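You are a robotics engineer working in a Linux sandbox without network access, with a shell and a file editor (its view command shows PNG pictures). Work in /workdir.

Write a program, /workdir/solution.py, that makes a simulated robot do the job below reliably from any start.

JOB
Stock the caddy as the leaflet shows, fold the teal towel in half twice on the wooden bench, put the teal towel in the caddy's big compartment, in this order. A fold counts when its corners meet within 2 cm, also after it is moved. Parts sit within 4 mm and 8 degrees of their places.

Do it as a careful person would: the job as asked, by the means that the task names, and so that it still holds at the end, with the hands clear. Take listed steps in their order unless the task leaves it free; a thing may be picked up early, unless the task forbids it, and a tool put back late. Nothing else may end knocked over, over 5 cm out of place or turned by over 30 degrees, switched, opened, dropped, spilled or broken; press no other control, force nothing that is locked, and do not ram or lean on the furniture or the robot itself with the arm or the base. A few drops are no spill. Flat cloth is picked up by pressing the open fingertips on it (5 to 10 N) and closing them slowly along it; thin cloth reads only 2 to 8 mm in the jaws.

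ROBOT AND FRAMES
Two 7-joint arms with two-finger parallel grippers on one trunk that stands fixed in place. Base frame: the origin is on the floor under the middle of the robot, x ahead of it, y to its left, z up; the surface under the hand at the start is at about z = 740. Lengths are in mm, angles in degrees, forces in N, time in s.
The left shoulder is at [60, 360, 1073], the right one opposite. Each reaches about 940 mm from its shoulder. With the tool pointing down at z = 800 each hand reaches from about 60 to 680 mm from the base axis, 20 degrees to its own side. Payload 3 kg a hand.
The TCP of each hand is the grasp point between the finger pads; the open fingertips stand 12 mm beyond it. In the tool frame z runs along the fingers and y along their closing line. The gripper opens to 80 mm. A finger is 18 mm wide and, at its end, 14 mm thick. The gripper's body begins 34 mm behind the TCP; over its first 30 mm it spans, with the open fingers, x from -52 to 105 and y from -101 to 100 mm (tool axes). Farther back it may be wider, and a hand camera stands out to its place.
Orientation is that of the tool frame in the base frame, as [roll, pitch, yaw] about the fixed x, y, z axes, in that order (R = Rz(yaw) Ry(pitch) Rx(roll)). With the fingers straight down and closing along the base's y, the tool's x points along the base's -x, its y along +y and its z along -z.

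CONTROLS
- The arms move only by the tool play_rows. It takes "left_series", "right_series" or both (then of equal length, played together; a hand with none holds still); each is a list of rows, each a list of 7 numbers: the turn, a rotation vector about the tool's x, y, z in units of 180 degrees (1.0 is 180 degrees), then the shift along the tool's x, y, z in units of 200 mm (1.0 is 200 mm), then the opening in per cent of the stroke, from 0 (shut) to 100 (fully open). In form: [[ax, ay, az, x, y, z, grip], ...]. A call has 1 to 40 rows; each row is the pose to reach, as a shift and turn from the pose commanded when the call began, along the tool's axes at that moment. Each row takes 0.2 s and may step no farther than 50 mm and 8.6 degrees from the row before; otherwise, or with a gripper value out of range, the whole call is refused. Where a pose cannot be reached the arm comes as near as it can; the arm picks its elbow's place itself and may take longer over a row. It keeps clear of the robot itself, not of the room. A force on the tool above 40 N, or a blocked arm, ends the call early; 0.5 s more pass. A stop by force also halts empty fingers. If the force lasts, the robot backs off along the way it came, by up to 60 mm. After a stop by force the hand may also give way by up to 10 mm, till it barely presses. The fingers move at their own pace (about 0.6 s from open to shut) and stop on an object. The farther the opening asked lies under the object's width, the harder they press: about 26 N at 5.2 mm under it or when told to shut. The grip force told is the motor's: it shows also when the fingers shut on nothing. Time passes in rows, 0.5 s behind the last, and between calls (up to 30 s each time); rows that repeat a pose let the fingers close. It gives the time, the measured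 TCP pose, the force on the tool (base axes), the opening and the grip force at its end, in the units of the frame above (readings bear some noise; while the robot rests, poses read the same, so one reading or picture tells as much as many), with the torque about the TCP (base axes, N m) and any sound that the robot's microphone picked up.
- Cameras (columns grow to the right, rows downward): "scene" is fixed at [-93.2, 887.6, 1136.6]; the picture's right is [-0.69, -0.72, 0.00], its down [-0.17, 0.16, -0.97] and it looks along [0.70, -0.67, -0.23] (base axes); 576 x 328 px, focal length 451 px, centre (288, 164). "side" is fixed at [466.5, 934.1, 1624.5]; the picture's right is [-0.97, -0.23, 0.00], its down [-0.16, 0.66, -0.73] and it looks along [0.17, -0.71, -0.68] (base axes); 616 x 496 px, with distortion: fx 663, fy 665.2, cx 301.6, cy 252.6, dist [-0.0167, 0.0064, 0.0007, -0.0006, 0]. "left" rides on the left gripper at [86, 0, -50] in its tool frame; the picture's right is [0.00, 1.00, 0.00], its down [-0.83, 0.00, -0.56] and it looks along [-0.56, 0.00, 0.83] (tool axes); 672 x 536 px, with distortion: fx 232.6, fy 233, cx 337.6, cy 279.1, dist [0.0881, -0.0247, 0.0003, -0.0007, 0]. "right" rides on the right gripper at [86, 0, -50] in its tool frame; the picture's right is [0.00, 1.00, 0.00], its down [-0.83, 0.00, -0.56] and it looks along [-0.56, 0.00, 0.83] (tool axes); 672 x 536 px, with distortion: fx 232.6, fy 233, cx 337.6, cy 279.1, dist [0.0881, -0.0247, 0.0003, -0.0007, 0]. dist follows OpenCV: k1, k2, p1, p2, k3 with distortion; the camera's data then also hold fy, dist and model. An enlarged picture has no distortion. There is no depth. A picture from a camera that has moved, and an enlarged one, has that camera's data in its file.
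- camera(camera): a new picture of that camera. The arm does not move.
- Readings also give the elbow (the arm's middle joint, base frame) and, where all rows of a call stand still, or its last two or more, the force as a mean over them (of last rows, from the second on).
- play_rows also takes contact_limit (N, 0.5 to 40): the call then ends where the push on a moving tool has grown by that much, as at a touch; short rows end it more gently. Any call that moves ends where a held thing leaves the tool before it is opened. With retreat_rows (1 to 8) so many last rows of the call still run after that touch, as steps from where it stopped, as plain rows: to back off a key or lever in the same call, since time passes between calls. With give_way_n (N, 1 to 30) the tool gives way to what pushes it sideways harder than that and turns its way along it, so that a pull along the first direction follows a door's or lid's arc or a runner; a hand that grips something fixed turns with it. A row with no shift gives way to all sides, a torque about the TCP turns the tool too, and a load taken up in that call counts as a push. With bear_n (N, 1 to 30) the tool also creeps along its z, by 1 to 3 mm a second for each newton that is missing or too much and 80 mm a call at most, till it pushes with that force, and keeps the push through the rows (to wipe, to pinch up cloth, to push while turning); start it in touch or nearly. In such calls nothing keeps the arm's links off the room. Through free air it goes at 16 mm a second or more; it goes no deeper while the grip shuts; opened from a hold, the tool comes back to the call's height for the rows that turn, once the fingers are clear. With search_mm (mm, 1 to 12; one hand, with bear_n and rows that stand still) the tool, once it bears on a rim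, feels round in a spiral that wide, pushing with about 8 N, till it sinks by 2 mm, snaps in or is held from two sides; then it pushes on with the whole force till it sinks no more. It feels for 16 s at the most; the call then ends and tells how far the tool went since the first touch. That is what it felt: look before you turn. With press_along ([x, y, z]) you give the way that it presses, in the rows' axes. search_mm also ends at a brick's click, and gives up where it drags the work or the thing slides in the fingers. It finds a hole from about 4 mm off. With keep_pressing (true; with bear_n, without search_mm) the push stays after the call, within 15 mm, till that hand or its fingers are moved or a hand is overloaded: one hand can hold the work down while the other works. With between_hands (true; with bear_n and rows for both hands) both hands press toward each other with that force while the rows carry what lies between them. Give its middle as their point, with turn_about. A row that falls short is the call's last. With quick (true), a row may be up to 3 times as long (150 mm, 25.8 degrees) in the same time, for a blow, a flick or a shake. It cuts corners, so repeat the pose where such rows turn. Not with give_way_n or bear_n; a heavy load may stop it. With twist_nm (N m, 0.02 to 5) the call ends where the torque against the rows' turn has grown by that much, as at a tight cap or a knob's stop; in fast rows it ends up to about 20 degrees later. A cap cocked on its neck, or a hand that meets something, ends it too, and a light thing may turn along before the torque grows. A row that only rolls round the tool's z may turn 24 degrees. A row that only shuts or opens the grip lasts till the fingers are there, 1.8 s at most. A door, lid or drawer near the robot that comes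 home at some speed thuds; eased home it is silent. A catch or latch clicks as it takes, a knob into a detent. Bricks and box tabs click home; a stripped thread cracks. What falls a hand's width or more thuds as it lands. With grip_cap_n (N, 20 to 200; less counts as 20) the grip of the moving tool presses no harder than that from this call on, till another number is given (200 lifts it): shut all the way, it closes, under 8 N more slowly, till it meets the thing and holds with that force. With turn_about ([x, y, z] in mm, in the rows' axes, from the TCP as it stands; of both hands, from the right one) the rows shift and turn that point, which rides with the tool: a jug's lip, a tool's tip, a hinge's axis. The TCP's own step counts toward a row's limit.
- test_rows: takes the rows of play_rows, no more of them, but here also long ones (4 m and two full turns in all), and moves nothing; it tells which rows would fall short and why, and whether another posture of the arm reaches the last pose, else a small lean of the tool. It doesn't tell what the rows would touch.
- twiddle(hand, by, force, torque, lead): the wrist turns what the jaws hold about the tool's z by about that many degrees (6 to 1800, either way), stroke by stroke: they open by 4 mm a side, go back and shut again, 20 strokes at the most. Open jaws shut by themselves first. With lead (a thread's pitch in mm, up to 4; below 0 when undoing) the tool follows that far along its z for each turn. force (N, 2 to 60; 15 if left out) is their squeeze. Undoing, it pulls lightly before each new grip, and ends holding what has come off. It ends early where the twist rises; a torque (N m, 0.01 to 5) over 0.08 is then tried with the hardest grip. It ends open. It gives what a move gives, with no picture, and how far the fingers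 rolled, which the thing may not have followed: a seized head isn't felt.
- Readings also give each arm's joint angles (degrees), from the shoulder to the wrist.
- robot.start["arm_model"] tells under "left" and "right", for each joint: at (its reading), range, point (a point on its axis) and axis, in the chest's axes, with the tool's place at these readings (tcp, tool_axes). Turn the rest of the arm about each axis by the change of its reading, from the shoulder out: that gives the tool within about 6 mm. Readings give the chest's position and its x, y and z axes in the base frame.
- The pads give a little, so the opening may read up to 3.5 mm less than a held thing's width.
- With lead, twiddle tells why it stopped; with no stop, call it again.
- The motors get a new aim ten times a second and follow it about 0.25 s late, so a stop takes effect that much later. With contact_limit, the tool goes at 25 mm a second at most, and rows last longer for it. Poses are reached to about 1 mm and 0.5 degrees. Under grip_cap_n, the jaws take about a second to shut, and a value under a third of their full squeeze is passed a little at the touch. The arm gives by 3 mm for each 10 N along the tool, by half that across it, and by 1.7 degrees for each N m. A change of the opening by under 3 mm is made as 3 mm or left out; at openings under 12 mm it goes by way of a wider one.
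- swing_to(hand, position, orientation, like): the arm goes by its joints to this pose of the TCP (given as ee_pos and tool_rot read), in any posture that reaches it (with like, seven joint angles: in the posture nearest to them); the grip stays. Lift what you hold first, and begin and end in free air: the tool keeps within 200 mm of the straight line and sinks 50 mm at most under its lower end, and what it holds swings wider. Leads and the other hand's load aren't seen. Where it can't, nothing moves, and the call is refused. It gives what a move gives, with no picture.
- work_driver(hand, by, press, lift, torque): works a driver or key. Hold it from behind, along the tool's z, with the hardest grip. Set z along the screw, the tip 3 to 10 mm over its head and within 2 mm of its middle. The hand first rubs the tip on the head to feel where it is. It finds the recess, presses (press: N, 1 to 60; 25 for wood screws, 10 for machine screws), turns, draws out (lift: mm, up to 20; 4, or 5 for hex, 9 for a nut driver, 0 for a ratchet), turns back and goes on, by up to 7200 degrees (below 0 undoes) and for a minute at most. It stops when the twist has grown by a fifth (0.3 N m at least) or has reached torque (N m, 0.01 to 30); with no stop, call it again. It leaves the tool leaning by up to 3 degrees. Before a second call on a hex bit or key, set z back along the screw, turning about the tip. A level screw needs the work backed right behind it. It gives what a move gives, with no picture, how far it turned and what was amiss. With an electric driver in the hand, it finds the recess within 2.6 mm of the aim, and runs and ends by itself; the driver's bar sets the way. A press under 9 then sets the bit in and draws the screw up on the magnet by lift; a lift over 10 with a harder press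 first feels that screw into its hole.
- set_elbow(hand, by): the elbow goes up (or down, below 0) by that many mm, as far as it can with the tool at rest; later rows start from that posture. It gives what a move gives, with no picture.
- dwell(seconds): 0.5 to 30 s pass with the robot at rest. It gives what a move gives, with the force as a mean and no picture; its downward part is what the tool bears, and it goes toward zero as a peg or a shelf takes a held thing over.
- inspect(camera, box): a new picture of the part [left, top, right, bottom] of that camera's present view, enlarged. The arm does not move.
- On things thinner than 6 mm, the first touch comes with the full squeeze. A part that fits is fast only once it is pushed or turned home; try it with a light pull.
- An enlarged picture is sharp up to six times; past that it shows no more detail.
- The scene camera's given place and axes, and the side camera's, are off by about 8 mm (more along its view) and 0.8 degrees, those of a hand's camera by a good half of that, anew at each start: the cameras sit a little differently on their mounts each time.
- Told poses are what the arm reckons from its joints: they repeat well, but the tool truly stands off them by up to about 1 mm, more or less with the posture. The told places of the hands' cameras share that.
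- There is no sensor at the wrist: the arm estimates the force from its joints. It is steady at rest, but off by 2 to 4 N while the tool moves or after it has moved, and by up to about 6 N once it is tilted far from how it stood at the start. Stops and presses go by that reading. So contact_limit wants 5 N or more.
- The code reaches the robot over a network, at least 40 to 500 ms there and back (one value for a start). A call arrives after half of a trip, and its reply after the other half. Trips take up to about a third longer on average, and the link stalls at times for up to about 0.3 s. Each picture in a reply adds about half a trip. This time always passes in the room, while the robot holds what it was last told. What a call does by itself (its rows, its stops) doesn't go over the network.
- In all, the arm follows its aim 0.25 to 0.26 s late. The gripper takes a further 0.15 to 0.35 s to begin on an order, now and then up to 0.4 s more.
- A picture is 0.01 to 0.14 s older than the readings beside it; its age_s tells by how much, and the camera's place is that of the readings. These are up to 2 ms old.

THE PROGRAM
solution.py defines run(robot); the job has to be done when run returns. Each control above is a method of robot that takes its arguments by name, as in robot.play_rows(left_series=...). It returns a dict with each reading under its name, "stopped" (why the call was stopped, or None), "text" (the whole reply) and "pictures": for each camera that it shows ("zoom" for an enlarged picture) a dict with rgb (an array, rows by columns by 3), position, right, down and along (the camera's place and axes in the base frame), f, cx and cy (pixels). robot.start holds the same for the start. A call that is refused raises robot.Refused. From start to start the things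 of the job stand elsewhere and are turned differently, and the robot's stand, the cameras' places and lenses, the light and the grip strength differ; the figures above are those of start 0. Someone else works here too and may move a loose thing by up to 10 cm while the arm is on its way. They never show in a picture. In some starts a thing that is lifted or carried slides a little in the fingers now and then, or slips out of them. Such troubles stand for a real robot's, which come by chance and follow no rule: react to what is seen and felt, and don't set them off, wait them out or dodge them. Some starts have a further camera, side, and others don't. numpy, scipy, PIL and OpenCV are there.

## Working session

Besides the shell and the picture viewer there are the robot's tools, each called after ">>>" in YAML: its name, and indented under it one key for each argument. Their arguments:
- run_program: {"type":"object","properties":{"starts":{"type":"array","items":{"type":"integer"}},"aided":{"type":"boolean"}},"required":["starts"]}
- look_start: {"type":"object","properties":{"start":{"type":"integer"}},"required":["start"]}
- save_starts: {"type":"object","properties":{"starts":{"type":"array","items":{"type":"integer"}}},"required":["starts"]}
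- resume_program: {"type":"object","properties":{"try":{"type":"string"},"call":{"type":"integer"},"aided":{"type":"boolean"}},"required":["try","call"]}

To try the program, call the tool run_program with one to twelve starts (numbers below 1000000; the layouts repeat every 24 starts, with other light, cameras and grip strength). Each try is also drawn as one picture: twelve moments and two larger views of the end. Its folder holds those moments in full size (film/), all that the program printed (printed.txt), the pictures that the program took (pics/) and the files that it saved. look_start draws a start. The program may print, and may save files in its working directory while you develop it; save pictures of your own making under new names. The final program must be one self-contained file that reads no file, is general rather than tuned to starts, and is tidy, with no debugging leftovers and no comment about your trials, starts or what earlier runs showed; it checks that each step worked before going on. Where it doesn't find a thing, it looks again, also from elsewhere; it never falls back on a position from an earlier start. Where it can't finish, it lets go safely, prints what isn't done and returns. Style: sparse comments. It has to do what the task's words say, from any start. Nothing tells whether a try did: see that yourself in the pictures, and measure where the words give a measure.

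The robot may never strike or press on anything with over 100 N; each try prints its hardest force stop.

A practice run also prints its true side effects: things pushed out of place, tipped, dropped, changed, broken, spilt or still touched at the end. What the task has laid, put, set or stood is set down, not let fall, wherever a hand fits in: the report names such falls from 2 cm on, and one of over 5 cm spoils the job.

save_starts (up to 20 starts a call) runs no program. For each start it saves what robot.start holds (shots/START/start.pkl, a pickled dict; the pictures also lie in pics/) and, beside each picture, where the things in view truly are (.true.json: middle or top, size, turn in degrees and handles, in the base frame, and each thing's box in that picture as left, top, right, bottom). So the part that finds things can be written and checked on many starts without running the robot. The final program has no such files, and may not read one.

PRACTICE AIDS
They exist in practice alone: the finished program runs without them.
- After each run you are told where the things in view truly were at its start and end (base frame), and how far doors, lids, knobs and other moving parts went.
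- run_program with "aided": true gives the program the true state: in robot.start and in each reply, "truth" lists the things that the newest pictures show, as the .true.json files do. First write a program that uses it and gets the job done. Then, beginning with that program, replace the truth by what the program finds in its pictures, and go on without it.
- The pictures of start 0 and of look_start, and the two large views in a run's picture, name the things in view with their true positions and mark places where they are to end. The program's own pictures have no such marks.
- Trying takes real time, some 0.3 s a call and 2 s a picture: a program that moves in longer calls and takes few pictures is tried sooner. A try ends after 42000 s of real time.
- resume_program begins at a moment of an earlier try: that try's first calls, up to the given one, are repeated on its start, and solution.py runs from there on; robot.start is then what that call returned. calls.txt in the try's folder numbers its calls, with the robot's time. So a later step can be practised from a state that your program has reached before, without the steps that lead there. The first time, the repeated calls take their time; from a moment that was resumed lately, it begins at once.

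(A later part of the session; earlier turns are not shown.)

```bash
cd /workdir; cat src/a_core.py src/b_hands.py
```

```text
"""Stock the caddy as its leaflet shows, fold the teal towel twice and put it into the caddy."""
from copy import copy
from dataclasses import dataclass
from itertools import product, zip_longest

import cv2
import numpy as np
from scipy import ndimage
from scipy.optimize import least_squares
from scipy.spatial.transform import Rotation

LEFT, RIGHT = "left", "right"
SHOULDER = {LEFT: np.array([60.0, 360.0, 1073.0]), RIGHT: np.array([60.0, -360.0, 1073.0])}
BENCH_Z = 740.0
CLEAR_Z, ALOFT_Z = 960.0, 1030.0
OPEN = 80.0
UP = np.array([0.0, 0.0, 1.0])
CAMERA_AT = np.array([86.0, 0.0, -50.0])
CAMERA_LOOKS = np.array([-0.56, 0.0, 0.83])


class Failed(Exception):
    pass


def note(*words):
    pass


# ---------------------------------------------------------------- geometry

def unit(v):
    v = np.asarray(v, float)
    return v / max(np.linalg.norm(v), 1e-9)


def dist(a, b):
    return float(np.linalg.norm(np.asarray(a, float) - b))


def at(xy, z):
    return np.array([xy[0], xy[1], z], float)


def heading(v):
    return float(np.degrees(np.arctan2(v[1], v[0])))


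def toward(angle):
    return np.array([np.cos(np.radians(angle)), np.sin(np.radians(angle))])


def leftward(v):
    return np.array([-v[1], v[0]])


def wrap(angle):
    return (angle + 180.0) % 360.0 - 180.0


def about(axis, angle):
    return Rotation.from_euler(axis, angle, degrees=True).as_matrix()


def turn_between(a, b):
    return float(np.degrees(Rotation.from_matrix(a.T @ b).magnitude()))


def tool(yaw, tilt=0.0):
    """Fingers down, camera on the side away from `yaw`; a tilt swings the fingers toward `yaw`."""
    return about("z", yaw) @ about("y", -tilt) @ np.diag([-1.0, 1.0, -1.0])


# ---------------------------------------------------------------- pictures

class View:
    """A picture with its camera. `mount` corrects the camera's place and turn, in its own axes."""

    def __init__(self, picture, mount=None):
        self.rgb = np.ascontiguousarray(picture["rgb"][:, :, :3])
        self.told_at = np.array(picture["position"], float)
        axes = np.array([picture["right"], picture["down"], picture["along"]], float).T
        self.told_axes = Rotation.from_matrix(axes).as_matrix()
        self.f = np.array([picture["f"], picture.get("fy", picture["f"])], float)
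        self.c = np.array([picture["cx"], picture["cy"]], float) - 0.5
        self.lens = np.array(picture.get("dist", np.zeros(5)), float)
        self.clear, self.known_slopes = np.ones(self.rgb.shape[:2], np.uint8), {}
        self.remount(np.zeros(6) if mount is None else mount)

    def remount(self, mount):
        self.eye = self.told_at + self.told_axes @ mount[:3]
        self.axes = self.told_axes @ Rotation.from_rotvec(mount[3:], degrees=True).as_matrix()

    def seen_from(self, pose):
        """The same picture, with the camera's place told in the tool's axes."""
        view = copy(self)
        view.eye, view.axes = (self.eye - pose.p) @ pose.R, pose.R.T @ self.axes
        return view

    def project(self, points):
        q = (np.asarray(points, float) - self.eye) @ self.axes
        depth = np.maximum(q[..., 2], 1e-3)
        x, y = q[..., 0] / depth, q[..., 1] / depth
        r2 = np.minimum(x * x + y * y, 4.0)
        k1, k2, p1, p2, k3 = self.lens
        gain = 1 + r2 * (k1 + r2 * (k2 + r2 * k3))
        u = x * gain + 2 * p1 * x * y + p2 * (r2 + 2 * x * x)
        v = y * gain + p1 * (r2 + 2 * y * y) + 2 * p2 * x * y
        return np.stack([u, v], -1) * self.f + self.c

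    def shows(self, points, margin=3):
        uv = self.project(points)
        ahead = (np.asarray(points) - self.eye) @ self.axes[:, 2] > 10
        return ahead & ((uv > margin) & (uv < np.array(self.rgb.shape[1::-1]) - margin)).all(-1)

    def rays(self, pixels):
        pixels = np.asarray(pixels, float)
        k = np.array([[self.f[0], 0, self.c[0]], [0, self.f[1], self.c[1]], [0, 0, 1]])
        xy = cv2.undistortPoints(pixels.reshape(-1, 1, 2), k, self.lens).reshape(-1, 2)
        d = np.column_stack([xy, np.ones(len(xy))]) @ self.axes.T
        return (d / np.linalg.norm(d, axis=1, keepdims=True)).reshape(pixels.shape[:-1] + (3,))

    def on_level(self, pixels, z):
        d = self.rays(pixels)
        return self.eye + d * ((z - self.eye[2]) / np.minimum(d[..., 2], -1e-3))[..., None]

    def slopes(self, blur):
        blur = round(blur, 1)
        if blur not in self.known_slopes:
            soft = cv2.GaussianBlur(self.rgb.astype(np.float32), (0, 0), blur)
            self.known_slopes[blur] = [cv2.Sobel(soft, cv2.CV_32F, k, 1 - k, scale=0.125) * self.clear[..., None] for k in (1, 0)]
        return self.known_slopes[blur]

    def cover(self, points):
        """Leaves the edges within these points' outline out of account."""
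        self.known_slopes = {}
        cv2.fillConvexPoly(self.clear, cv2.convexHull(np.clip(self.project(points), -5000, 5000).astype(np.int32)), 0)

    def sample(self, image, points):
        uv = self.project(points).astype(np.float32)
        return cv2.remap(image, uv[..., 0], uv[..., 1], cv2.INTER_LINEAR, borderValue=0)


class Plan:
    """A grid on the bench: rows run along x, columns along y."""

    def __init__(self, low, high, pitch=1.0):
        self.low, self.pitch = np.array(low, float), pitch
        self.xy = np.stack(np.meshgrid(np.arange(low[0], high[0], pitch), np.arange(low[1], high[1], pitch),
                                       indexing="ij"), -1)

    def draw(self, view, image, z):
        return view.sample(image, np.dstack([self.xy, np.full(self.xy.shape[:2], z)]))

    def outline(self, mask):
        contours, _ = cv2.findContours(mask.astype(np.uint8), cv2.RETR_EXTERNAL, cv2.CHAIN_APPROX_NONE)
        if not contours:
            return None
        line = max(contours, key=cv2.contourArea)[:, 0, ::-1] * self.pitch + self.low
        return line if cv2.contourArea(line.astype(np.float32), True) > 0 else line[::-1]


def tealness(rgb):
    """Above 0.5 where the picture shows the towel."""
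    r, g, b = cv2.split(cv2.GaussianBlur(rgb.astype(np.float32), (0, 0), 0.7))
    green = (g - r) / (g + r + 12)
    blue = (b - g) / (b + g + 12)
    return np.clip(np.minimum(green / 0.24, np.minimum((0.17 - blue) / 0.12, (blue + 0.26) / 0.16)), 0, 1)


# ---------------------------------------------------------------- moving

class To:
    """A waypoint; what is left out stays as it was. The grip is the opening in mm."""

    def __init__(self, p=None, R=None, grip=None):
        self.p, self.R, self.grip = None if p is None else np.array(p, float), R, grip

    def after(self, last):
        return To(*(old if new is None else new for new, old in
                    ((self.p, last.p), (self.R, last.R), (self.grip, last.grip))))


TOOL = To(np.zeros(3), np.eye(3))
PARKED = {LEFT: To((400, 560, 1050), tool(0)), RIGHT: To((400, -560, 1050), tool(0))}
PARKED_POSTURE = {LEFT: [-20, 0, 0, 130, 0, 60, -20], RIGHT: [20, 0, 0, 130, 0, 60, 20]}
SHORT = "out of reach"


def between(a, b, share):
    turn = Rotation.from_matrix(a.R.T @ b.R).as_rotvec() * share
    return To(a.p + (b.p - a.p) * share, a.R @ Rotation.from_rotvec(turn).as_matrix(), b.grip)


def wrist(hand, p, R):
    """Where the wrist stands when it is as near to the shoulder as this pose allows."""
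    axis = R[:, 2]
    flange = p - 207 * axis
    back = SHOULDER[hand] - flange
    return flange + 88 * unit(back - axis * (back @ axis))


def slack(hand, p, R):
    """How much farther the arm could stretch."""
    return 712 - dist(wrist(hand, np.asarray(p, float), R), SHOULDER[hand])


def posture(hand, p, R):
    """The easiest posture of the arm at a pose: its room to the joints' ends and to full stretch, and its wrist's place."""
    roll = np.repeat(np.arange(-208, 119, 2.0), 2)
    out = -np.column_stack(toward(roll if hand == LEFT else -roll)) @ R[:, :2].T
    joint = p - 207 * R[:, 2] - 88 * out
    span = np.linalg.norm(joint - SHOULDER[hand], axis=1)
    line = (joint - SHOULDER[hand]) / span[:, None]
    a, b = line @ R[:, 2], (line * out).sum(1)
    with np.errstate(invalid="ignore"):
        cone = np.arccos((392.8 ** 2 + span ** 2 - 326.6 ** 2) / (2 * 392.8 * span)) + 0.2116
        bend = np.arctan2(b, a) + np.resize([1, -1], len(roll)) * np.arccos(np.cos(cone) / np.hypot(a, b))
        forearm = np.outer(np.cos(bend), R[:, 2]) + np.sin(bend)[:, None] * out
        hinge = np.cross(line, forearm) / np.sin(cone)[:, None]
        twist = np.degrees(np.arccos((hinge * np.cross(out, R[:, 2])).sum(1).clip(-1, 1)))
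        swing = np.degrees(np.arccos(((hinge * np.cross(UP, line)).sum(1) / np.hypot(*line.T[:2])).clip(-1, 1)))
    room = np.minimum.reduce([160 - twist, wrap(np.degrees(bend)) + 20, roll + 205, 115 - roll, 60 - swing, 716 - span])
    ease = np.nan_to_num(np.minimum(0.6 * room, 14) - swing / 15 - twist / 120, nan=-99)
    return ease.max(), joint[ease.argmax()]


def bearing(hand, p):
    return heading(p[:2] - SHOULDER[hand][:2])


def yaw_and_tilt(hand, p, R):
    """The angles of `tool` for this pose, the yaw taken within the turn that the wrist has."""
    middle = bearing(hand, p) + (-45 if hand == LEFT else 45)
    yaw = middle + wrap(heading(R[:, 1]) - 90 - middle)
    return np.array([yaw, np.degrees(np.arctan2(R[:2, 2] @ toward(yaw), -R[2, 2]))])


def route(hand, start, end, height):
    """Waypoints that go up to a clear height, over (drawn in where the arm would be too short) and down.

    The hand turns while it leans least, which keeps the wrist from folding over."""
    a, b = (at(w.p, max(w.p[2], height)) for w in (start, end))
    first, last = (yaw_and_tilt(hand, w.p, w.R) for w in (start, end))
    spare = min(slack(hand, a, start.R), slack(hand, b, end.R))
    path = [To(a, start.R)] * int(a[2] > start.p[2] + 1)
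    count = int(max(dist(a, b) / 120, np.abs(last - first).max() / 22)) + 1
    for share in np.arange(1, count) / count:
        yawed = share ** 0.5 if abs(last[1]) > abs(first[1]) else 1 - (1 - share) ** 0.5
        p, R = a + (b - a) * share, tool(*first + (last - first) * (yawed, share))
        while slack(hand, p, R) < min(spare + 120 * min(share, 1 - share), 40):
            p = p - at(toward(bearing(hand, p)), 0) * 4
        path.append(To(p, R))
    return path + [To(b, end.R, end.grip)] + [end] * int(b[2] > end.p[2] + 1)


def viewpoint(hand, target, far, turn=0.0, tilt=-10.0, lowest=CLEAR_Z):
    """A pose whose camera looks at the target, more aslant where the arm is too short."""
    for lean in np.arange(tilt, 40, 5) if abs(turn) < 120 else np.arange(tilt, -56, -5):
        R = tool(bearing(hand, target) + turn, lean)
        p = target - R @ (far * CAMERA_LOOKS + CAMERA_AT)
        p = p + R @ CAMERA_LOOKS * min(0, (lowest - p[2]) / (R[2] @ CAMERA_LOOKS))
        if slack(hand, p, R) > 25:
            break
    return To(p, R)


class Hands:
    def __init__(self, robot):
        self.robot = robot
        self.read = robot.start if "t" in robot.start else robot.dwell(seconds=0.5)
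        self.grip = {h: min(self.width(h), OPEN) if self.width(h) > 12 else 0.0 for h in SHOULDER}
        self.sunk = {h: np.zeros(3) for h in SHOULDER}
        self.mount = {h: np.zeros(6) for h in SHOULDER}

    def p(self, hand):
        return np.array(self.read[hand + "_ee_pos"], float)

    def R(self, hand):
        return about("xyz", self.read[hand + "_tool_rot"])

    def width(self, hand):
        return float(self.read[hand + "_width"])

    def now(self, hand):
        return To(self.p(hand) + self.sunk[hand], self.R(hand), self.grip[hand])

    def look(self, hand):
        return View(self.robot.camera(camera=hand)["pictures"][hand], self.mount[hand])

    def steps(self, paths, step, turn):
        last = {h: self.now(h) for h in paths}
        steps = {h: [] for h in paths}
        for k in range(max(map(len, paths.values()))):
            aim = {h: (path[k] if k < len(path) else To()).after(last[h]) for h, path in paths.items()}
            n = max(max(dist(aim[h].p, last[h].p) / step, turn_between(aim[h].R, last[h].R) / turn) for h in paths)
            n = max(int(np.ceil(n)), 1)
            for h in paths:
                steps[h] += [between(last[h], aim[h], i / n) for i in range(1, n + 1)]
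            last = aim
        return steps

    def rows(self, hand, steps):
        now = self.now(hand)
        return [[float(v) for v in (*Rotation.from_matrix(now.R.T @ s.R).as_rotvec() / np.pi,
                                    *now.R.T @ (s.p - now.p) / 200, s.grip * 100 / OPEN)] for s in steps]

    def move(self, paths, step=42.0, turn=7.5, **options):
        """Plays the hands' waypoints side by side; returns why the move was stopped, or None."""
        steps = self.steps(paths, step, turn)
        total = len(next(iter(steps.values())))
        for first in range(0, total, 38):
            part = {h: s[first:first + 38] for h, s in steps.items()}
            series = {h + "_series": self.rows(h, s) for h, s in part.items()}
            self.read = self.robot.play_rows(**series, **options)
            for h, s in part.items():
                self.grip[h] = s[-1].grip
                way = self.R(h) @ options.get("press_along", UP)
                self.sunk[h] = way * 0.33 * options.get("bear_n", 0)
            if self.read["stopped"]:
                note("stopped", self.read["stopped"])
                return self.read["stopped"]
            if any(dist(self.p(h), s[-1].p) > 8 or turn_between(self.R(h), s[-1].R) > 5 for h, s in part.items()):
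                if not options or first + 38 < total:
                    note("short", *[(h, s[-1].p, self.p(h), self.read[h + "_joint angles"]) for h, s in part.items()][0])
                    return SHORT
        return None

    def can(self, hand, path):
        last, steps = self.now(hand), []
        for waypoint in path:
            last = waypoint.after(last)
            steps.append(last)
        try:
            reply = self.robot.test_rows(**{hand + "_series": self.rows(hand, steps)})["text"]
        except self.robot.Refused:
            return False
        if "every row" not in reply: note("test", reply[:120])
        return "every row is in reach" in reply

    def go(self, hand, *path, **options):
        return self.move({hand: list(path)}, **options)

    def travel(self, hand, end, height=CLEAR_Z):
        """Goes over everything to a pose; an arm that is wound up or gets stuck starts afresh from its parking place."""
        if self.wound_up(hand) or self.go(hand, *route(hand, self.now(hand), end, height)):
            self.park(hand)
            stop = self.go(hand, *route(hand, self.now(hand), end, height))
            if stop and dist(self.p(hand), end.p) > 40:
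                raise Failed(f"the {hand} hand could not go on ({stop})")

    def wound_up(self, hand):
        angles = np.abs(self.read[hand + "_joint angles"])
        return max(angles[0], angles[2]) > 140

    def rise(self, hand, z, **options):
        if self.p(hand)[2] < z:
            return self.go(hand, To(at(self.p(hand), z)), **options)

    def set_grip(self, hand, grip):
        self.go(hand, *[To(grip=grip)] * 3)
        return self.width(hand)

    def swing(self, hand, pose, like):
        """Goes by the joints, high over the bench, into the posture nearest to `like`."""
        self.rise(hand, ALOFT_Z)
        angles = Rotation.from_matrix(pose.R).as_euler("xyz", degrees=True)
        self.read = self.robot.swing_to(hand=hand, position=pose.p.tolist(), orientation=angles.tolist(), like=like)
        self.sunk[hand] = np.zeros(3)
        note("swing", hand, self.read[hand + "_joint angles"], self.read["stopped"])
        if self.read["stopped"]:
            raise Failed(f"the {hand} hand met something on its way")

    def park(self, hand):
        self.swing(hand, PARKED[hand], PARKED_POSTURE[hand])
```

```bash
cd /workdir; cat src/d_find.py src/e_room.py
```

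```text
# ---------------------------------------------------------------- fitting shapes to pictures

# hue from, hue to, saturation from, saturation to
COLOURS = dict(red=(-10, 9, 125, 255), orange=(14, 33, 130, 255), yellow=(41, 66, 105, 255),
               green=(110, 150, 70, 255), blue=(200, 240, 70, 255), purple=(258, 302, 42, 160),
               pink=(-65, 6, 20, 118))
TONES = dict(red=(1, 0, 0), orange=(1, 0.3, 0), yellow=(1, 1, 0), green=(0, 1, 0), blue=(-0.2, 0.3, 1),
             purple=(0.7, 0.3, 1), pink=(1, 0.7, 0.8))


def showing(view, colour):
    hue, saturation, value = cv2.split(cv2.cvtColor(cv2.GaussianBlur(view.rgb, (0, 0), 0.7), cv2.COLOR_RGB2HSV_FULL))
    first, last, pale, deep = COLOURS[colour]
    fits = (hue * (360 / 256) - first) % 360 <= last - first
    glare = (colour == "pink") & (value > 247) & (saturation < 28)
    return np.maximum(fits & (saturation >= pale) & (saturation <= deep) & (value > 45), 0.5 * glare).astype(np.float32)


def arc(middle, radius, a=(1, 0, 0), b=(0, 1, 0), half=180.0):
    t = np.radians(np.linspace(-half, half, 6 + int(radius * half / 80)))
    return middle + radius * (np.outer(np.cos(t), a) + np.outer(np.sin(t), b))


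def stroke(a, b, step):
    return np.linspace(a, b, 2 + int(dist(a, b) / step))


def shift(way, step, count):
    return np.r_[np.multiply(way, step), 0, 0, 0], count


def swivel(axis, step, count):
    return np.r_[0, 0, 0, np.multiply(axis, step)], count


def marks(edges):
    """An edge is a line and the change of colour toward its left, or None where any change will do."""
    points = np.vstack([line for line, _ in edges])
    ahead = np.vstack([np.gradient(line, axis=0) for line, _ in edges])
    tones = np.vstack([np.tile(np.zeros(3) if tone is None else unit(tone), (len(line), 1)) for line, tone in edges])
    return points, ahead, tones, np.ones(len(points))


class Sight:
    """The marks of some edges that a view shows."""

    def __init__(self, view, edges):
        seen = view.shows(edges[0])
        self.view, (self.points, ahead, self.tones, self.weights) = view, [column[seen] for column in edges]
        along = view.project(self.points + 0.1 * ahead) - view.project(self.points)
        self.along = (along / np.maximum(np.linalg.norm(along, axis=1, keepdims=True), 1e-9)).astype(np.float32)

    def scores(self, pivot, tries, blur):
        turns = Rotation.from_rotvec(tries[:, 3:], degrees=True).as_matrix()
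        q = self.view.project((self.points - pivot) @ turns.transpose(0, 2, 1) + (pivot + tries[:, :3])[:, None])
        du, dv = (cv2.remap(s, q.astype(np.float32), None, cv2.INTER_LINEAR) for s in self.view.slopes(blur))
        change = du * self.along[:, 1:] - dv * self.along[:, :1]
        size = np.where(self.tones.any(1), (change * self.tones.astype(np.float32)).sum(2), np.linalg.norm(change, axis=2))
        return np.sqrt(np.maximum(size, 0)) @ self.weights

    def clarity(self, pivot, best):
        astray = [np.r_[self.view.axes[:, :2] @ toward(angle) * 7, 0, 0, 0] for angle in range(0, 360, 30)]
        fit, *others = self.scores(pivot, best + np.array([np.zeros(6), *astray]), 0.6)
        return float(fit / max(np.median(others), 1e-6))


def seek(sights, pivot, moves, possible=None):
    """Tries so many steps of each move either way and lays the sights' marks on their pictures' edges.

    Returns the pivot's new place, the turn about it, and how clearly the edges stand out there."""
    sights = [sight for sight in sights if len(sight.points) >= 12]
    if not sights:
        return pivot, np.eye(3), 0.0
    steps, counts = np.array([m[0] for m in moves]), [m[1] for m in moves]
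    pixels_per_step = np.linalg.norm(steps[0, :3]) * sights[0].view.f[0] / dist(pivot, sights[0].view.eye)
    best = np.zeros(6)
    for scale in (1, 0.45, 0.2, 0.08):
        grid = np.stack(np.meshgrid(*[np.arange(-n, n + 1) for n in counts]), -1).reshape(-1, len(moves))
        tries = best + scale * grid @ steps
        tries = tries if possible is None else tries[possible(tries)]
        scores = sum(sight.scores(pivot, tries, max(0.6, 0.4 * scale * pixels_per_step)) for sight in sights)
        best, counts = tries[scores.argmax()], [2] * len(moves)
    clarity = float(np.mean([sight.clarity(pivot, best) for sight in sights]))
    return pivot + best[:3], Rotation.from_rotvec(best[3:], degrees=True).as_matrix(), clarity


# ---------------------------------------------------------------- the bench

def bench_corner(view, rough=None):
    """The near right corner of the bench top, or None."""
    if rough is None:
        red, _, blue = cv2.split(cv2.GaussianBlur(view.rgb.astype(np.float32), (0, 0), 1.5))
        wood = ((red > 80) & (red - blue > 0.08 * (red + blue))).astype(np.float32)
        plan = Plan((300, -900), (900, -100), 3.0)
        line = plan.outline(plan.draw(view, wood, BENCH_Z) > 0.5)
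        if line is None or cv2.contourArea(line.astype(np.float32)) < 30000:
            return None
        rough = np.percentile(line, 5, axis=0)
    corner = at(rough, BENCH_Z)
    edges = [(stroke(corner + (0, 5, 0), corner + (0, 330, 0), 5)[::-1], (1, 0.7, 0.3)),
             (stroke(corner + (5, 0, 0), corner + (330, 0, 0), 5), (1, 0.7, 0.3))]
    corner, _, clarity = seek([Sight(view, marks(edges))], corner, [shift((1, 0, 0), 2, 8), shift((0, 1, 0), 2, 8)])
    return corner[:2] if clarity > 1.5 else None


# ---------------------------------------------------------------- the caddy

# along the caddy, across it, height of the top, inner and outer radius
SOCKETS = dict(red=(-45, 107, 785, 7.1, 11.5), yellow=(0, 107, 785, 7.1, 11.5), green=(45, 107, 785, 7.1, 11.5),
               blue=(-108, 107, 785, 19, 23), orange=(108, 107, 785, 19, 23),
               purple=(108, 20, 762, 22, 26), pink=(108, -76, 762, 22, 26))
WALLS = [((-143.7, -133.6), (143.7, -133.6)), ((143.7, -133.6), (143.7, 133.6)), ((143.7, 133.6), (-143.7, 133.6)),
         ((-143.7, 133.6), (-143.7, -133.6)), ((-143.7, 77.8), (143.7, 77.8)), ((73.6, -133.6), (73.6, 77.8))]
FLOOR_Z, WALL_Z, FUNNEL = 744.0, 774.0, 2.0


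class Caddy:
    def __init__(self, xy, yaw):
        self.xy, self.yaw = np.array(xy[:2], float), float(yaw)

    def point(self, along, across, z):
        return at(self.xy + along * toward(self.yaw) + across * toward(self.yaw + 90), z)

    def socket(self, colour):
        return self.point(*SOCKETS[colour][:3])

    def compartment(self):
        return self.point(-35, -28, FLOOR_Z)[:2]

    def mouth(self, colour):
        inner, outer = SOCKETS[colour][3:]
        return [(arc(self.socket(colour) - FUNNEL * UP, inner)[::-1], TONES[colour]),
                (arc(self.socket(colour), outer), TONES[colour])]

    def walls(self, aside=0.0):
        return [stroke(*[self.point(*(end + aside * leftward(unit(np.subtract(b, a)))), WALL_Z) for end in (a, b)], 11)
                for a, b in WALLS]

    def fitted(self, view, step=1.5, count=4):
        edges = [edge for colour in SOCKETS for edge in self.mouth(colour)]
        edges += [(line, (-1, -1, -1)) for line in self.walls(1.25)]
        edges += [(line, None if i < 4 else (1, 1, 1)) for i, line in enumerate(self.walls(-1.25))]
        moves = [shift((1, 0, 0), step, count), shift((0, 1, 0), step, count), swivel(UP, step / 2.2, count)]
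        middle, turn, clarity = seek([Sight(view, marks(edges))], self.point(0, 0, WALL_Z), moves)
        return Caddy(middle, self.yaw + heading(turn[:, 0])), clarity

    def aim(self, view, colour, taken):
        """A socket's mouth as a near view shows it, from its own rim and those of its free neighbours."""
        near = [c for c in SOCKETS if c not in taken and dist(self.socket(c), self.socket(colour)) < 100]
        edges = [edge for c in near + [colour] for edge in self.mouth(c)]
        moves = [shift(way, 0.8, 3) for way in np.eye(3)] + [swivel(UP, 0.4, 2)]
        middle, _, clarity = seek([Sight(view, marks(edges))], self.socket(colour), moves)
        return middle, clarity


def spot_caddy(view):
    """Where the sockets' colours make the caddy's pattern, or None."""
    plan = Plan((350, -550), (1200, 700), 3.0)
    signs = {}
    for colour, (_, _, z, _, radius) in SOCKETS.items():
        share = cv2.GaussianBlur(plan.draw(view, showing(view, colour), z - 4), (0, 0), radius / 4)
        signs[colour] = np.sqrt(np.maximum(share, 0))
    best = 0, None
    for yaw in range(0, 360, 3):
        offsets = {c: np.round(Caddy((0, 0), yaw).socket(c)[:2] / plan.pitch).astype(int) for c in SOCKETS}
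        votes = sum(np.roll(signs[c], -offsets[c], (0, 1)) for c in SOCKETS)
        peak = np.unravel_index(votes.argmax(), votes.shape)
        if votes[peak] > best[0]:
            best = votes[peak], Caddy(plan.xy[peak], yaw)
    note("caddy votes", best[0])
    return best[1].fitted(view, 2.5, 6)[0] if best[0] > 3 else None


def socket_marks(view, caddy, step):
    rough = caddy.fitted(view, step, 5)[0]
    moves = [shift((1, 0, 0), step / 2, 5), shift((0, 1, 0), step / 2, 5)]
    fits = {c: seek([Sight(view, marks(rough.mouth(c)))], rough.socket(c), moves) for c in SOCKETS if view.shows(rough.socket(c), 25)}
    return [(view, colour, view.project(middle)) for colour, (middle, _, clarity) in fits.items() if clarity > 1.5]


def find_mount(views, caddy):
    """The camera's mounting error that makes all views agree on the sockets, and their usual miss in pixels."""
    usual = np.array([5, 5, 5, 0.5, 0.5, 0.5])

    def misses(x):
        for view in views:
            view.remount(x[:6] * usual)
        guess = Caddy(x[6:8], x[8])
        return np.concatenate([view.project(guess.socket(colour)) - uv for view, colour, uv in found] + [0.2 * x[:6]])

    x = np.r_[np.zeros(6), caddy.xy, caddy.yaw]
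    for step in (2.5, 1.0):
        found = [mark for view in views for mark in socket_marks(view, Caddy(x[6:8], x[8]), step)]
        if len(found) < 4 * len(views):
            return np.zeros(6), caddy, np.inf
        for scale in (3.0, 0.4):
            x = least_squares(misses, x, loss="cauchy", f_scale=scale).x
        miss = float(np.percentile(np.abs(misses(x)), 85))
    note("marks", len(found))
    return x[:6] * usual, Caddy(x[6:8], x[8]), miss


# ---------------------------------------------------------------- brushes, bottles and jars

@dataclass
class Kind:
    """A round part; heights count along its axis from the end that goes into the socket."""
    name: str
    profile: list   # height, radius
    sides: list     # radius, from, to
    rims: list      # radius, height, facing up (1) or down (-1), brighter above (1) or below (-1)
    painted: list   # radius, from, to
    bands: list     # radius, from, to, shade
    held_at: float
    width: float
    opening: float


OWN, WHITE, BLACK = range(3)
BRUSH = Kind("brush", [(0, 4.7), (2, 6.25), (102, 6.25), (103, 7.5), (108, 8.3)],
             [(6.25, 4, 101), (8.3, 107, 121), (10.5, 135, 148), (5, 154, 154)],
             [(4.7, 0, -1, 0), (6.25, 102, 0, -1), (8.5, 121, 0, 1)], [(6.25, 4, 98)],
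             [(8, 106, 118, BLACK)], 79, 12.5, 24)
BOTTLE = Kind("bottle", [(0, 16), (2, 17.8), (83, 17.8), (94, 11), (106, 11), (107, 7.5), (122, 7.5)],
              [(17.8, 2, 83), (11, 95, 106), (7.5, 107, 122)],
              [(17.8, 0, -1, 0), (17.8, 80, 0, 0), (11, 93, 0, 0), (11, 106, 1, 0), (7.5, 122, 1, 0)],
              [(17.8, 34, 44), (16, 85, 88)], [(17.8, 5, 30, OWN), (11, 97, 104, WHITE), (7.5, 110, 119, WHITE)], 102, 22, 38)
JAR = Kind("jar", [(0, 19.5), (2, 20.7), (36, 20.7), (37, 22), (48, 22)],
           [(20.7, 2, 35), (22, 37, 48)], [(20.7, 0, -1, 0), (22, 36, 0, 0), (22, 48, 1, 0)],
           [(22, 38, 46)], [(20.7, 17, 32, WHITE)], 43, 44, 56)
KINDS = dict(red=BRUSH, yellow=BRUSH, green=BRUSH, blue=BOTTLE, orange=BOTTLE, purple=JAR, pink=JAR)


class Part:
    def __init__(self, colour, foot, axis=UP):
        self.colour, self.kind = colour, KINDS[colour]
        self.foot, self.axis = np.array(foot, float), unit(axis)
        self.upright = self.axis[2] > 0.99

    def point(self, height):
        return self.foot + height * self.axis

    def lines(self, eye):
        off = eye - self.foot
        level = off @ self.axis
        a = unit(off - level * self.axis)
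        b = np.cross(self.axis, a)
        half = lambda radius: np.arccos(min(radius / max(off @ a, 1e-6), 1))
        lines = [arc(self.point(h), r, a, b, 180 if facing * (level - h) > 0 else np.degrees(half(r)) + 1)
                 for r, h, facing, _ in self.kind.rims]
        for r, low, high in self.kind.sides:
            if high > low and off @ a > 1.3 * r:
                for side in (1, -1):
                    out = r * (a * np.cos(half(r)) + side * b * np.sin(half(r)))
                    lines.append(stroke(self.point(low) + out, self.point(high) + out, 3))
        return lines

    def fitted(self, views, moves, height=None):
        pivot = self.point(height or self.kind.held_at)
        tones = [sign * (np.array(TONES[self.colour]) + 0.3) if sign else None for *_, sign in self.kind.rims]
        sights = [Sight(view, marks(list(zip_longest(self.lines(view.eye), tones)))) for view in views]
        middle, turn, clarity = seek(sights, pivot, moves)
        return self.carried(To(pivot, np.eye(3)), To(middle, turn)), clarity

    def settled(self, view, step=1.5, count=5):
        """Fitted as something that rests on a level surface."""
        moves = [shift((1, 0, 0), step, count), shift((0, 1, 0), step, count)]
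        return self.fitted([view], moves + [swivel(UP, step, 4)] * (not self.upright))

    def carried(self, start, end):
        turn = end.R @ start.R.T
        return Part(self.colour, end.p + turn @ (self.foot - start.p), turn @ self.axis)

    def ferrule_ahead(self, view):
        """This brush, or the same handle the other way round, whichever ends in the black ferrule."""
        ways = self, Part(self.colour, self.point(102), -self.axis)
        return min(ways, key=lambda way: view.sample(view.rgb, stroke(way.point(107), way.point(116), 2)[None]).mean())

    def surface(self, eye, bands):
        """Points on these bands that face the eye, and points just beside them; both told from the foot."""
        b = unit(np.cross(self.axis, self.foot - eye))
        a = np.cross(self.axis, b)
        spots = [(h, r) for r, low, high in bands for h in np.linspace(low, high, 2 + int(high - low) // 9)]
        inner = [h * self.axis + r * (k * b + np.sqrt(1 - k * k) * a) for h, r in spots for k in (-0.7, 0, 0.7)]
        outer = [h * self.axis + (r + 5) * k * b for h, r in spots for k in (-1, 1)]
        if bands is JAR.painted and unit(eye - self.foot) @ self.axis > 0.3:
            inner, outer = np.vstack([inner, arc(48 * self.axis, 16, a, b)[::6]]), arc(48 * self.axis, 28, -a, b, 100)
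        return np.array(inner), np.array(outer)

    def paint(self, view, mask, feet):
        """For each of these places of the foot, how well the part's colour fills its shape and stops beside it."""
        inner, outer = (view.sample(mask, feet[:, None] + points) for points in self.surface(view.eye, self.kind.painted))
        return inner.mean(1) - (outer > 0.6).mean(1)

    def resemblance(self, view, shades, feet):
        """The same, with the part's white and black bands."""
        bands = [view.sample(shades[shade], feet[:, None] + self.surface(view.eye, [band])[0]).mean(1) for *band, shade in self.kind.bands]
        return self.paint(view, shades[OWN], feet) + 0.5 * np.mean(bands, axis=0)

    def likeness(self, view, mask=None):
        return float(self.paint(view, showing(view, self.colour) if mask is None else mask, self.foot[None])[0])

    def cloud(self):
        a, b = square_to(self.axis)
        widest = lambda height: max(r for r, _, high in self.kind.sides if high >= height)
        return np.vstack([arc(self.point(h), widest(h) if self.upright else r, a, b)[::3]
                          for r, low, high in self.kind.sides for h in np.arange(high, max(low, 25) - 1, -14)])


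class Held:
    """A part in the jaws, with the edges that it showed when they closed; all in the tool's axes."""

    def __init__(self, part, view, pose, width):
        self.camera, self.width = view.seen_from(pose), width
        view, part = self.bare(view, pose), part.carried(pose, TOOL)
        centred = Part(part.colour, part.foot * (1, 0, 1), part.axis * (1, 0, 1))
        self.part = centred.fitted([view], [shift((0, 1, 0), 0.5, 2)])[0]
        self.edges = self.imprint(view)

    def bare(self, view, pose):
        view = view.seen_from(pose)
        for box in finger_boxes(self.width):
            view.cover(box[:3] + CUBE * (box[3:] + 1))
        return view

    def imprint(self, view):
        part = self.part
        heights, radii = np.array(part.kind.profile).T
        du, dv = view.slopes(1.2)
        strongest = (du * du + dv * dv).argmax(2)[..., None]
        slope = np.concatenate([np.take_along_axis(s, strongest, 2) for s in (du, dv)], 2)
        v, u = np.nonzero(cv2.Canny(*cv2.split((slope * 64).astype(np.int16)), 130, 260, L2gradient=True))
        rays = view.rays(np.column_stack([u, v]))
        ahead = np.abs(rays[:, 1]) < 0.45
        u, v = u[ahead], v[ahead]
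        along = view.eye + rays[ahead, None] * np.arange(40, 190, 0.5)[:, None]
        h = (along - part.foot) @ part.axis
        gap = np.linalg.norm(along - part.foot - h[..., None] * part.axis, axis=2) - np.interp(h, heights, radii)
        gap = np.maximum(gap, np.maximum(-h, h - heights[-1]))
        keep = np.flatnonzero(gap.min(1) < 1.8)
        keep = keep[::len(keep) // 700 + 1]
        u, v, gap = u[keep], v[keep], gap[keep]
        normal = slope[v, u] / np.linalg.norm(slope[v, u], axis=1, keepdims=True)
        tones = du[v, u] * normal[:, :1] + dv[v, u] * normal[:, 1:]
        tones *= ((gap.min(1) < -1.8) / np.linalg.norm(tones, axis=1))[:, None]
        lengthwise = np.abs(normal[:, 0]) > 0.7
        weights = np.where(lengthwise, lengthwise.mean(), 1 - lengthwise.mean()) ** -0.6
        return along[keep, np.maximum(gap, 0).argmin(1)], normal[:, ::-1] * (-1, 1) @ view.axes[:, :2].T, tones, weights

    def follow(self, view, sunk=-99.0):
        """The part as it sits now, in the base frame: it may have slid or swung between the pads."""
        R = view.axes @ self.camera.axes.T
        pose = To(view.eye - R @ self.camera.eye, R)
        view = self.bare(view, pose)
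        edges = [column[(self.edges[0] - self.part.foot) @ self.part.axis > sunk + 5] for column in self.edges]
        pivot = edges[0].mean(0)
        sight = unit((pivot - view.eye) * (1, 0, 1))
        moves = [shift(np.cross(sight, (0, 1, 0)), 1.2, 22), shift(sight, 2.5, 7), swivel((0, 1, 0), 2.5, 8), shift((0, 1, 0), 0.5, 0)]

        def between_pads(tries):
            turns = Rotation.from_rotvec(tries[:, 3:], degrees=True)
            feet = turns.apply(self.part.foot - pivot) + pivot + tries[:, :3]
            return np.linalg.norm(np.cross(feet, turns.apply(self.part.axis)), axis=1) < max(13, off_middle + 1)

        off_middle = np.linalg.norm(np.cross(self.part.foot, self.part.axis))
        middle, turn, clarity = seek([Sight(view, edges)], pivot, moves, between_pads)
        part = self.part.carried(To(pivot, np.eye(3)), To(middle, turn))
        note("follow", part.foot - self.part.foot, "swing", np.degrees(np.cross(self.part.axis, part.axis)[1]), "clar", clarity * 10)
        dump(held=self.part.carried(TOOL, pose), fine=part.carried(TOOL, pose), view=view, now=pose, edges=self.edges)
        if dist(part.foot, self.part.foot) < 2 and part.axis @ self.part.axis > 0.999:
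            part = self.part
        elif sunk < 0:
            points, ahead, tones, weights = self.edges
            self.part, self.edges = part, ((points - pivot) @ turn.T + middle, ahead @ turn.T, tones, weights)
        return part.carried(TOOL, pose)


def spot_part(view, colour, caddy, plan):
    """The likeliest place of a loose part in this view, standing or lying, and how well it fits."""
    mask = showing(view, colour)
    socket = np.vstack([arc(at(caddy.socket(colour), z), SOCKETS[colour][4] + 7) for z in (FLOOR_Z, SOCKETS[colour][2])])
    if view.shows(socket, -150).all():
        cv2.fillConvexPoly(mask, cv2.convexHull(view.project(socket).astype(np.int32)), 0)
    kind = KINDS[colour]
    radius, low, high = kind.painted[-1]
    poses = [(UP, FLOOR_Z - (kind is BOTTLE))] * (kind is not BRUSH)
    poses += [(at(toward(a), 0), BENCH_Z + max(kind.sides[0][0] + 2, 18)) for a in range(0, 360, 10)]
    near = cv2.dilate(mask, np.ones((5, 5), np.uint8))
    standing, lying = [], []
    for axis, z in poses:
        middle = axis * (low + high) / 2
        spots = plan.xy[plan.draw(view, near, z + middle[2]) > 0.7]
        spots = spots[::len(spots) // 1500 + 1]
        feet = np.column_stack([spots - middle[:2], np.full(len(spots), z)])
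        if len(feet):
            scores = Part(colour, feet[0], axis).paint(view, mask, feet)
            for _ in range(3 if axis[2] else 1):
                best = scores.argmax()
                (standing if axis[2] else lying).append((scores[best], Part(colour, feet[best], axis)))
                scores[np.linalg.norm(feet - feet[best], axis=1) < 12] = -1
    lying = sorted(lying, key=lambda f: -f[0])[:3]
    if kind is BRUSH:
        lying = [(score, part.ferrule_ahead(view)) for score, part in lying]
    fits = [part.settled(view, 2.0) for score, part in standing + lying if score > 0.4]
    fits = [(clarity + part.likeness(view, mask) + 0.4 * part.upright, part) for part, clarity in fits]
    score, part = max(fits, key=lambda f: f[0], default=(0, None))
    note("spotted", colour, score * 10)
    return score, part


def shades_in(view, colour, caddy):
    """Where a view shows a part's own colour, white and black. On the part's socket, its colour says little."""
    own, socket = showing(view, colour), np.zeros_like(view.clear)
    rings = np.vstack([arc(at(caddy.socket(colour), z), SOCKETS[colour][4] + 2) for z in (FLOOR_Z, SOCKETS[colour][2])])
    if view.shows(rings, -150).all():
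        cv2.fillConvexPoly(socket, cv2.convexHull(view.project(rings).astype(np.int32)), 1)
    _, saturation, value = cv2.split(cv2.cvtColor(view.rgb, cv2.COLOR_RGB2HSV))
    white, black = (saturation < 45) & (value > 130), (value < 85) & (saturation < 110)
    return own * (1 - np.float32(0.6) * socket), white.astype(np.float32), black.astype(np.float32)


def square_to(axis):
    a = unit(np.cross(axis, (0.6, 0.8, 0.01)))
    return a, np.cross(axis, a)


def locate(views, colour, caddy, near):
    """How a part lies that these views show near a place, and how well it fits there."""
    kind, shades = KINDS[colour], [shades_in(view, colour, caddy) for view in views]
    plan = Plan(near - 250, near + 250, 4.0)
    cells = np.stack([np.dstack([plan.xy, np.full(plan.xy.shape[:2], z)]) for z in range(746, 850, 4)]).reshape(-1, len(plan.xy), 3)
    votes = sum(view.sample(s[OWN], cells) ** 2 for view, s in zip(views, shades))
    cells, votes = cells[votes > 1.1], votes[votes > 1.1]
    if not len(cells):
        return 0.0, None
    cells = cells[np.argsort(-votes)[:max(400, (votes > 2.5).sum())]]
    cells = cells[::len(cells) // 400 + 1]
    radius, low, high = kind.painted[0]
    middle, guesses = (low + high) / 2, []
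    slopes = range(-90, 91, 15) if kind is JAR else (-30, -20, -10, 0, 10, 20, 30, 45, 60, 75, 90)
    for slope in np.radians(slopes):
        for angle in np.linspace(0, 360, int(np.cos(slope) * (24 if kind is JAR else 40)) + 1, endpoint=False):
            axis = at(toward(angle) * np.cos(slope), np.sin(slope))
            feet = cells - middle * axis
            feet = feet[feet[:, 2] + min(0, kind.profile[-1][0] * axis[2]) - radius * np.cos(slope) > BENCH_Z - 8]
            if len(feet):
                part = Part(colour, np.median(feet, 0), axis)
                scores = sum(part.resemblance(view, s, feet) for view, s in zip(views, shades))
                guesses.append((scores.max(), Part(colour, feet[scores.argmax()], axis)))
    tried, fits = [], []
    for _, part in sorted(guesses, key=lambda g: -g[0]):
        if len(tried) < 5 and all(part.axis @ other.axis < 0.9 or dist(part.foot, other.foot) > 25 for other in tried):
            tried.append(part)
            for step, count in ((2.0, 3), (1.0, 2)):
                part = part.fitted(views, [shift(way, step, count) for way in np.eye(3)], middle)[0]
                part, clarity = part.fitted(views, [swivel(way, 1.5 * step, 4) for way in square_to(part.axis)], middle)
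            alike = np.mean([part.resemblance(view, s, part.foot[None]) for view, s in zip(views, shades)])
            note("  guess", _ / len(views) * 10, part.foot, part.axis * 10, clarity * 10, alike * 10)
            fits.append((clarity + alike, part))
    return max(fits, key=lambda f: f[0], default=(0.0, None))


# ---------------------------------------------------------------- room for the hand

# middle and half size of the boxes that make up the hand, in the tool's axes
HAND_BOXES = np.array([(0, 0, -73, 25, 101, 37), (-40, 0, -66, 12, 18, 19), (91, 0, -66, 18, 18, 18),
                       (50, 0, -85, 30, 8, 16), (0, 0, -200, 44, 44, 90), (0, 65, -130, 35, 30, 20)], float)
FINGER_BOXES = np.array([(0, 7, 3, 9, 7, 9), (0, 10, -12, 10, 8, 6), (0, 14, -27, 12, 9, 9)], float)
CUBE = np.array([(x, y, z) for x in (-1, 1) for y in (-1, 1) for z in (-1, 1)])
AMPLE = 14.0


def finger_boxes(opening):
    finger = FINGER_BOXES + (0, opening / 2, 0, 0, 0, 0)
    return np.vstack([finger, finger * (1, -1, 1, 1, 1, 1)])


def clearance(hand, p, R, joint, opening, cloud):
    """How near the hand, and the forearm that ends at `joint`, come to these points or to the bench."""
    boxes = np.vstack([HAND_BOXES, finger_boxes(opening)])
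    beyond = np.abs(((cloud - p) @ R)[:, None] - boxes[:, :3]) - boxes[:, 3:]
    hand_gap = (np.linalg.norm(np.maximum(beyond, 0), axis=2) + np.minimum(beyond.max(2), 0)).min()
    bench_gap = (p[2] + HAND_BOXES[:, :3] @ R[2] - HAND_BOXES[:, 3:] @ np.abs(R[2])).min() - FLOOR_Z - 3
    arm = unit(SHOULDER[hand] - joint)
    nearest = joint + np.outer(np.clip((cloud - joint) @ arm, 0, 400), arm)
    return min(hand_gap, bench_gap, np.linalg.norm(cloud - nearest, axis=1).min() - 65, joint[2] - 65 - FLOOR_Z)


def backing(R):
    """A hand that comes from the side backs off before it rises."""
    return -32 * R[:, 2] * (R[2, 2] > -0.55)


def merit(hand, p, R, opening, cloud):
    """The lesser of room and ease, up to what is ample; below 0 where the pose won't do."""
    ease, joint = posture(hand, p, R)
    if ease < -3:
        return -99.0
    shifts = [share * backing(R) for share in (0, 0.5, 1)] if backing(R).any() else [0]
    return min(ease, AMPLE - 2, *[clearance(hand, p + s, R, joint + s, opening, cloud) for s in shifts]) + ease / 7


def poses_at(hand, point, tilt, opening, cloud, offset=np.zeros(3)):
    """The hand's poses with this tilt that bring `offset` (tool's axes) to a point, with their merits, the best first."""
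    near = cloud[np.linalg.norm(cloud - point, axis=1) < np.where(cloud[:, 2] > 800, 450, 240)]
    near = near if len(near) else cloud
    rated = []
    for turn in range(-207, 118, 9):
        R = tool(bearing(hand, point) + turn * (1 if hand == LEFT else -1), tilt)
        p = point - R @ offset
        score = merit(hand, p, R, opening, near) if slack(hand, p, R) > -15 else -99
        if score > -2:
            rated.append((score - ((turn + 45) / 100) ** 4 * (1 if abs(tilt) < 25 else 0.3), To(p, R)))
    return sorted(rated, key=lambda r: -r[0])


class Room:
    """What is known to stand on the bench."""

    def __init__(self, corner, caddy):
        self.corner, self.caddy, self.parts = corner, caddy, {}
        self.leaflet = np.array([at(caddy.xy + (205 + 0.58 * z, y), BENCH_Z + z)
                                 for z in range(0, 270, 24) for y in range(-216, 217, 24)])
        self.plan = Plan(corner + 5, (caddy.xy[0] + 260, corner[1] + 1235), 3.0)
        self.stocked = []

    def seated(self, colour):
        return Part(colour, at(self.caddy.socket(colour), FLOOR_Z))

    def cloud(self, without=None):
        sockets = [arc(self.caddy.socket(c), SOCKETS[c][4])[::3] for c in SOCKETS]
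        parts = [self.seated(c) if c in self.stocked else self.parts[c] for c in {*self.parts, *self.stocked} - {without}]
        return np.vstack([self.leaflet, *self.caddy.walls(), *sockets, *[part.cloud() for part in parts]])
```

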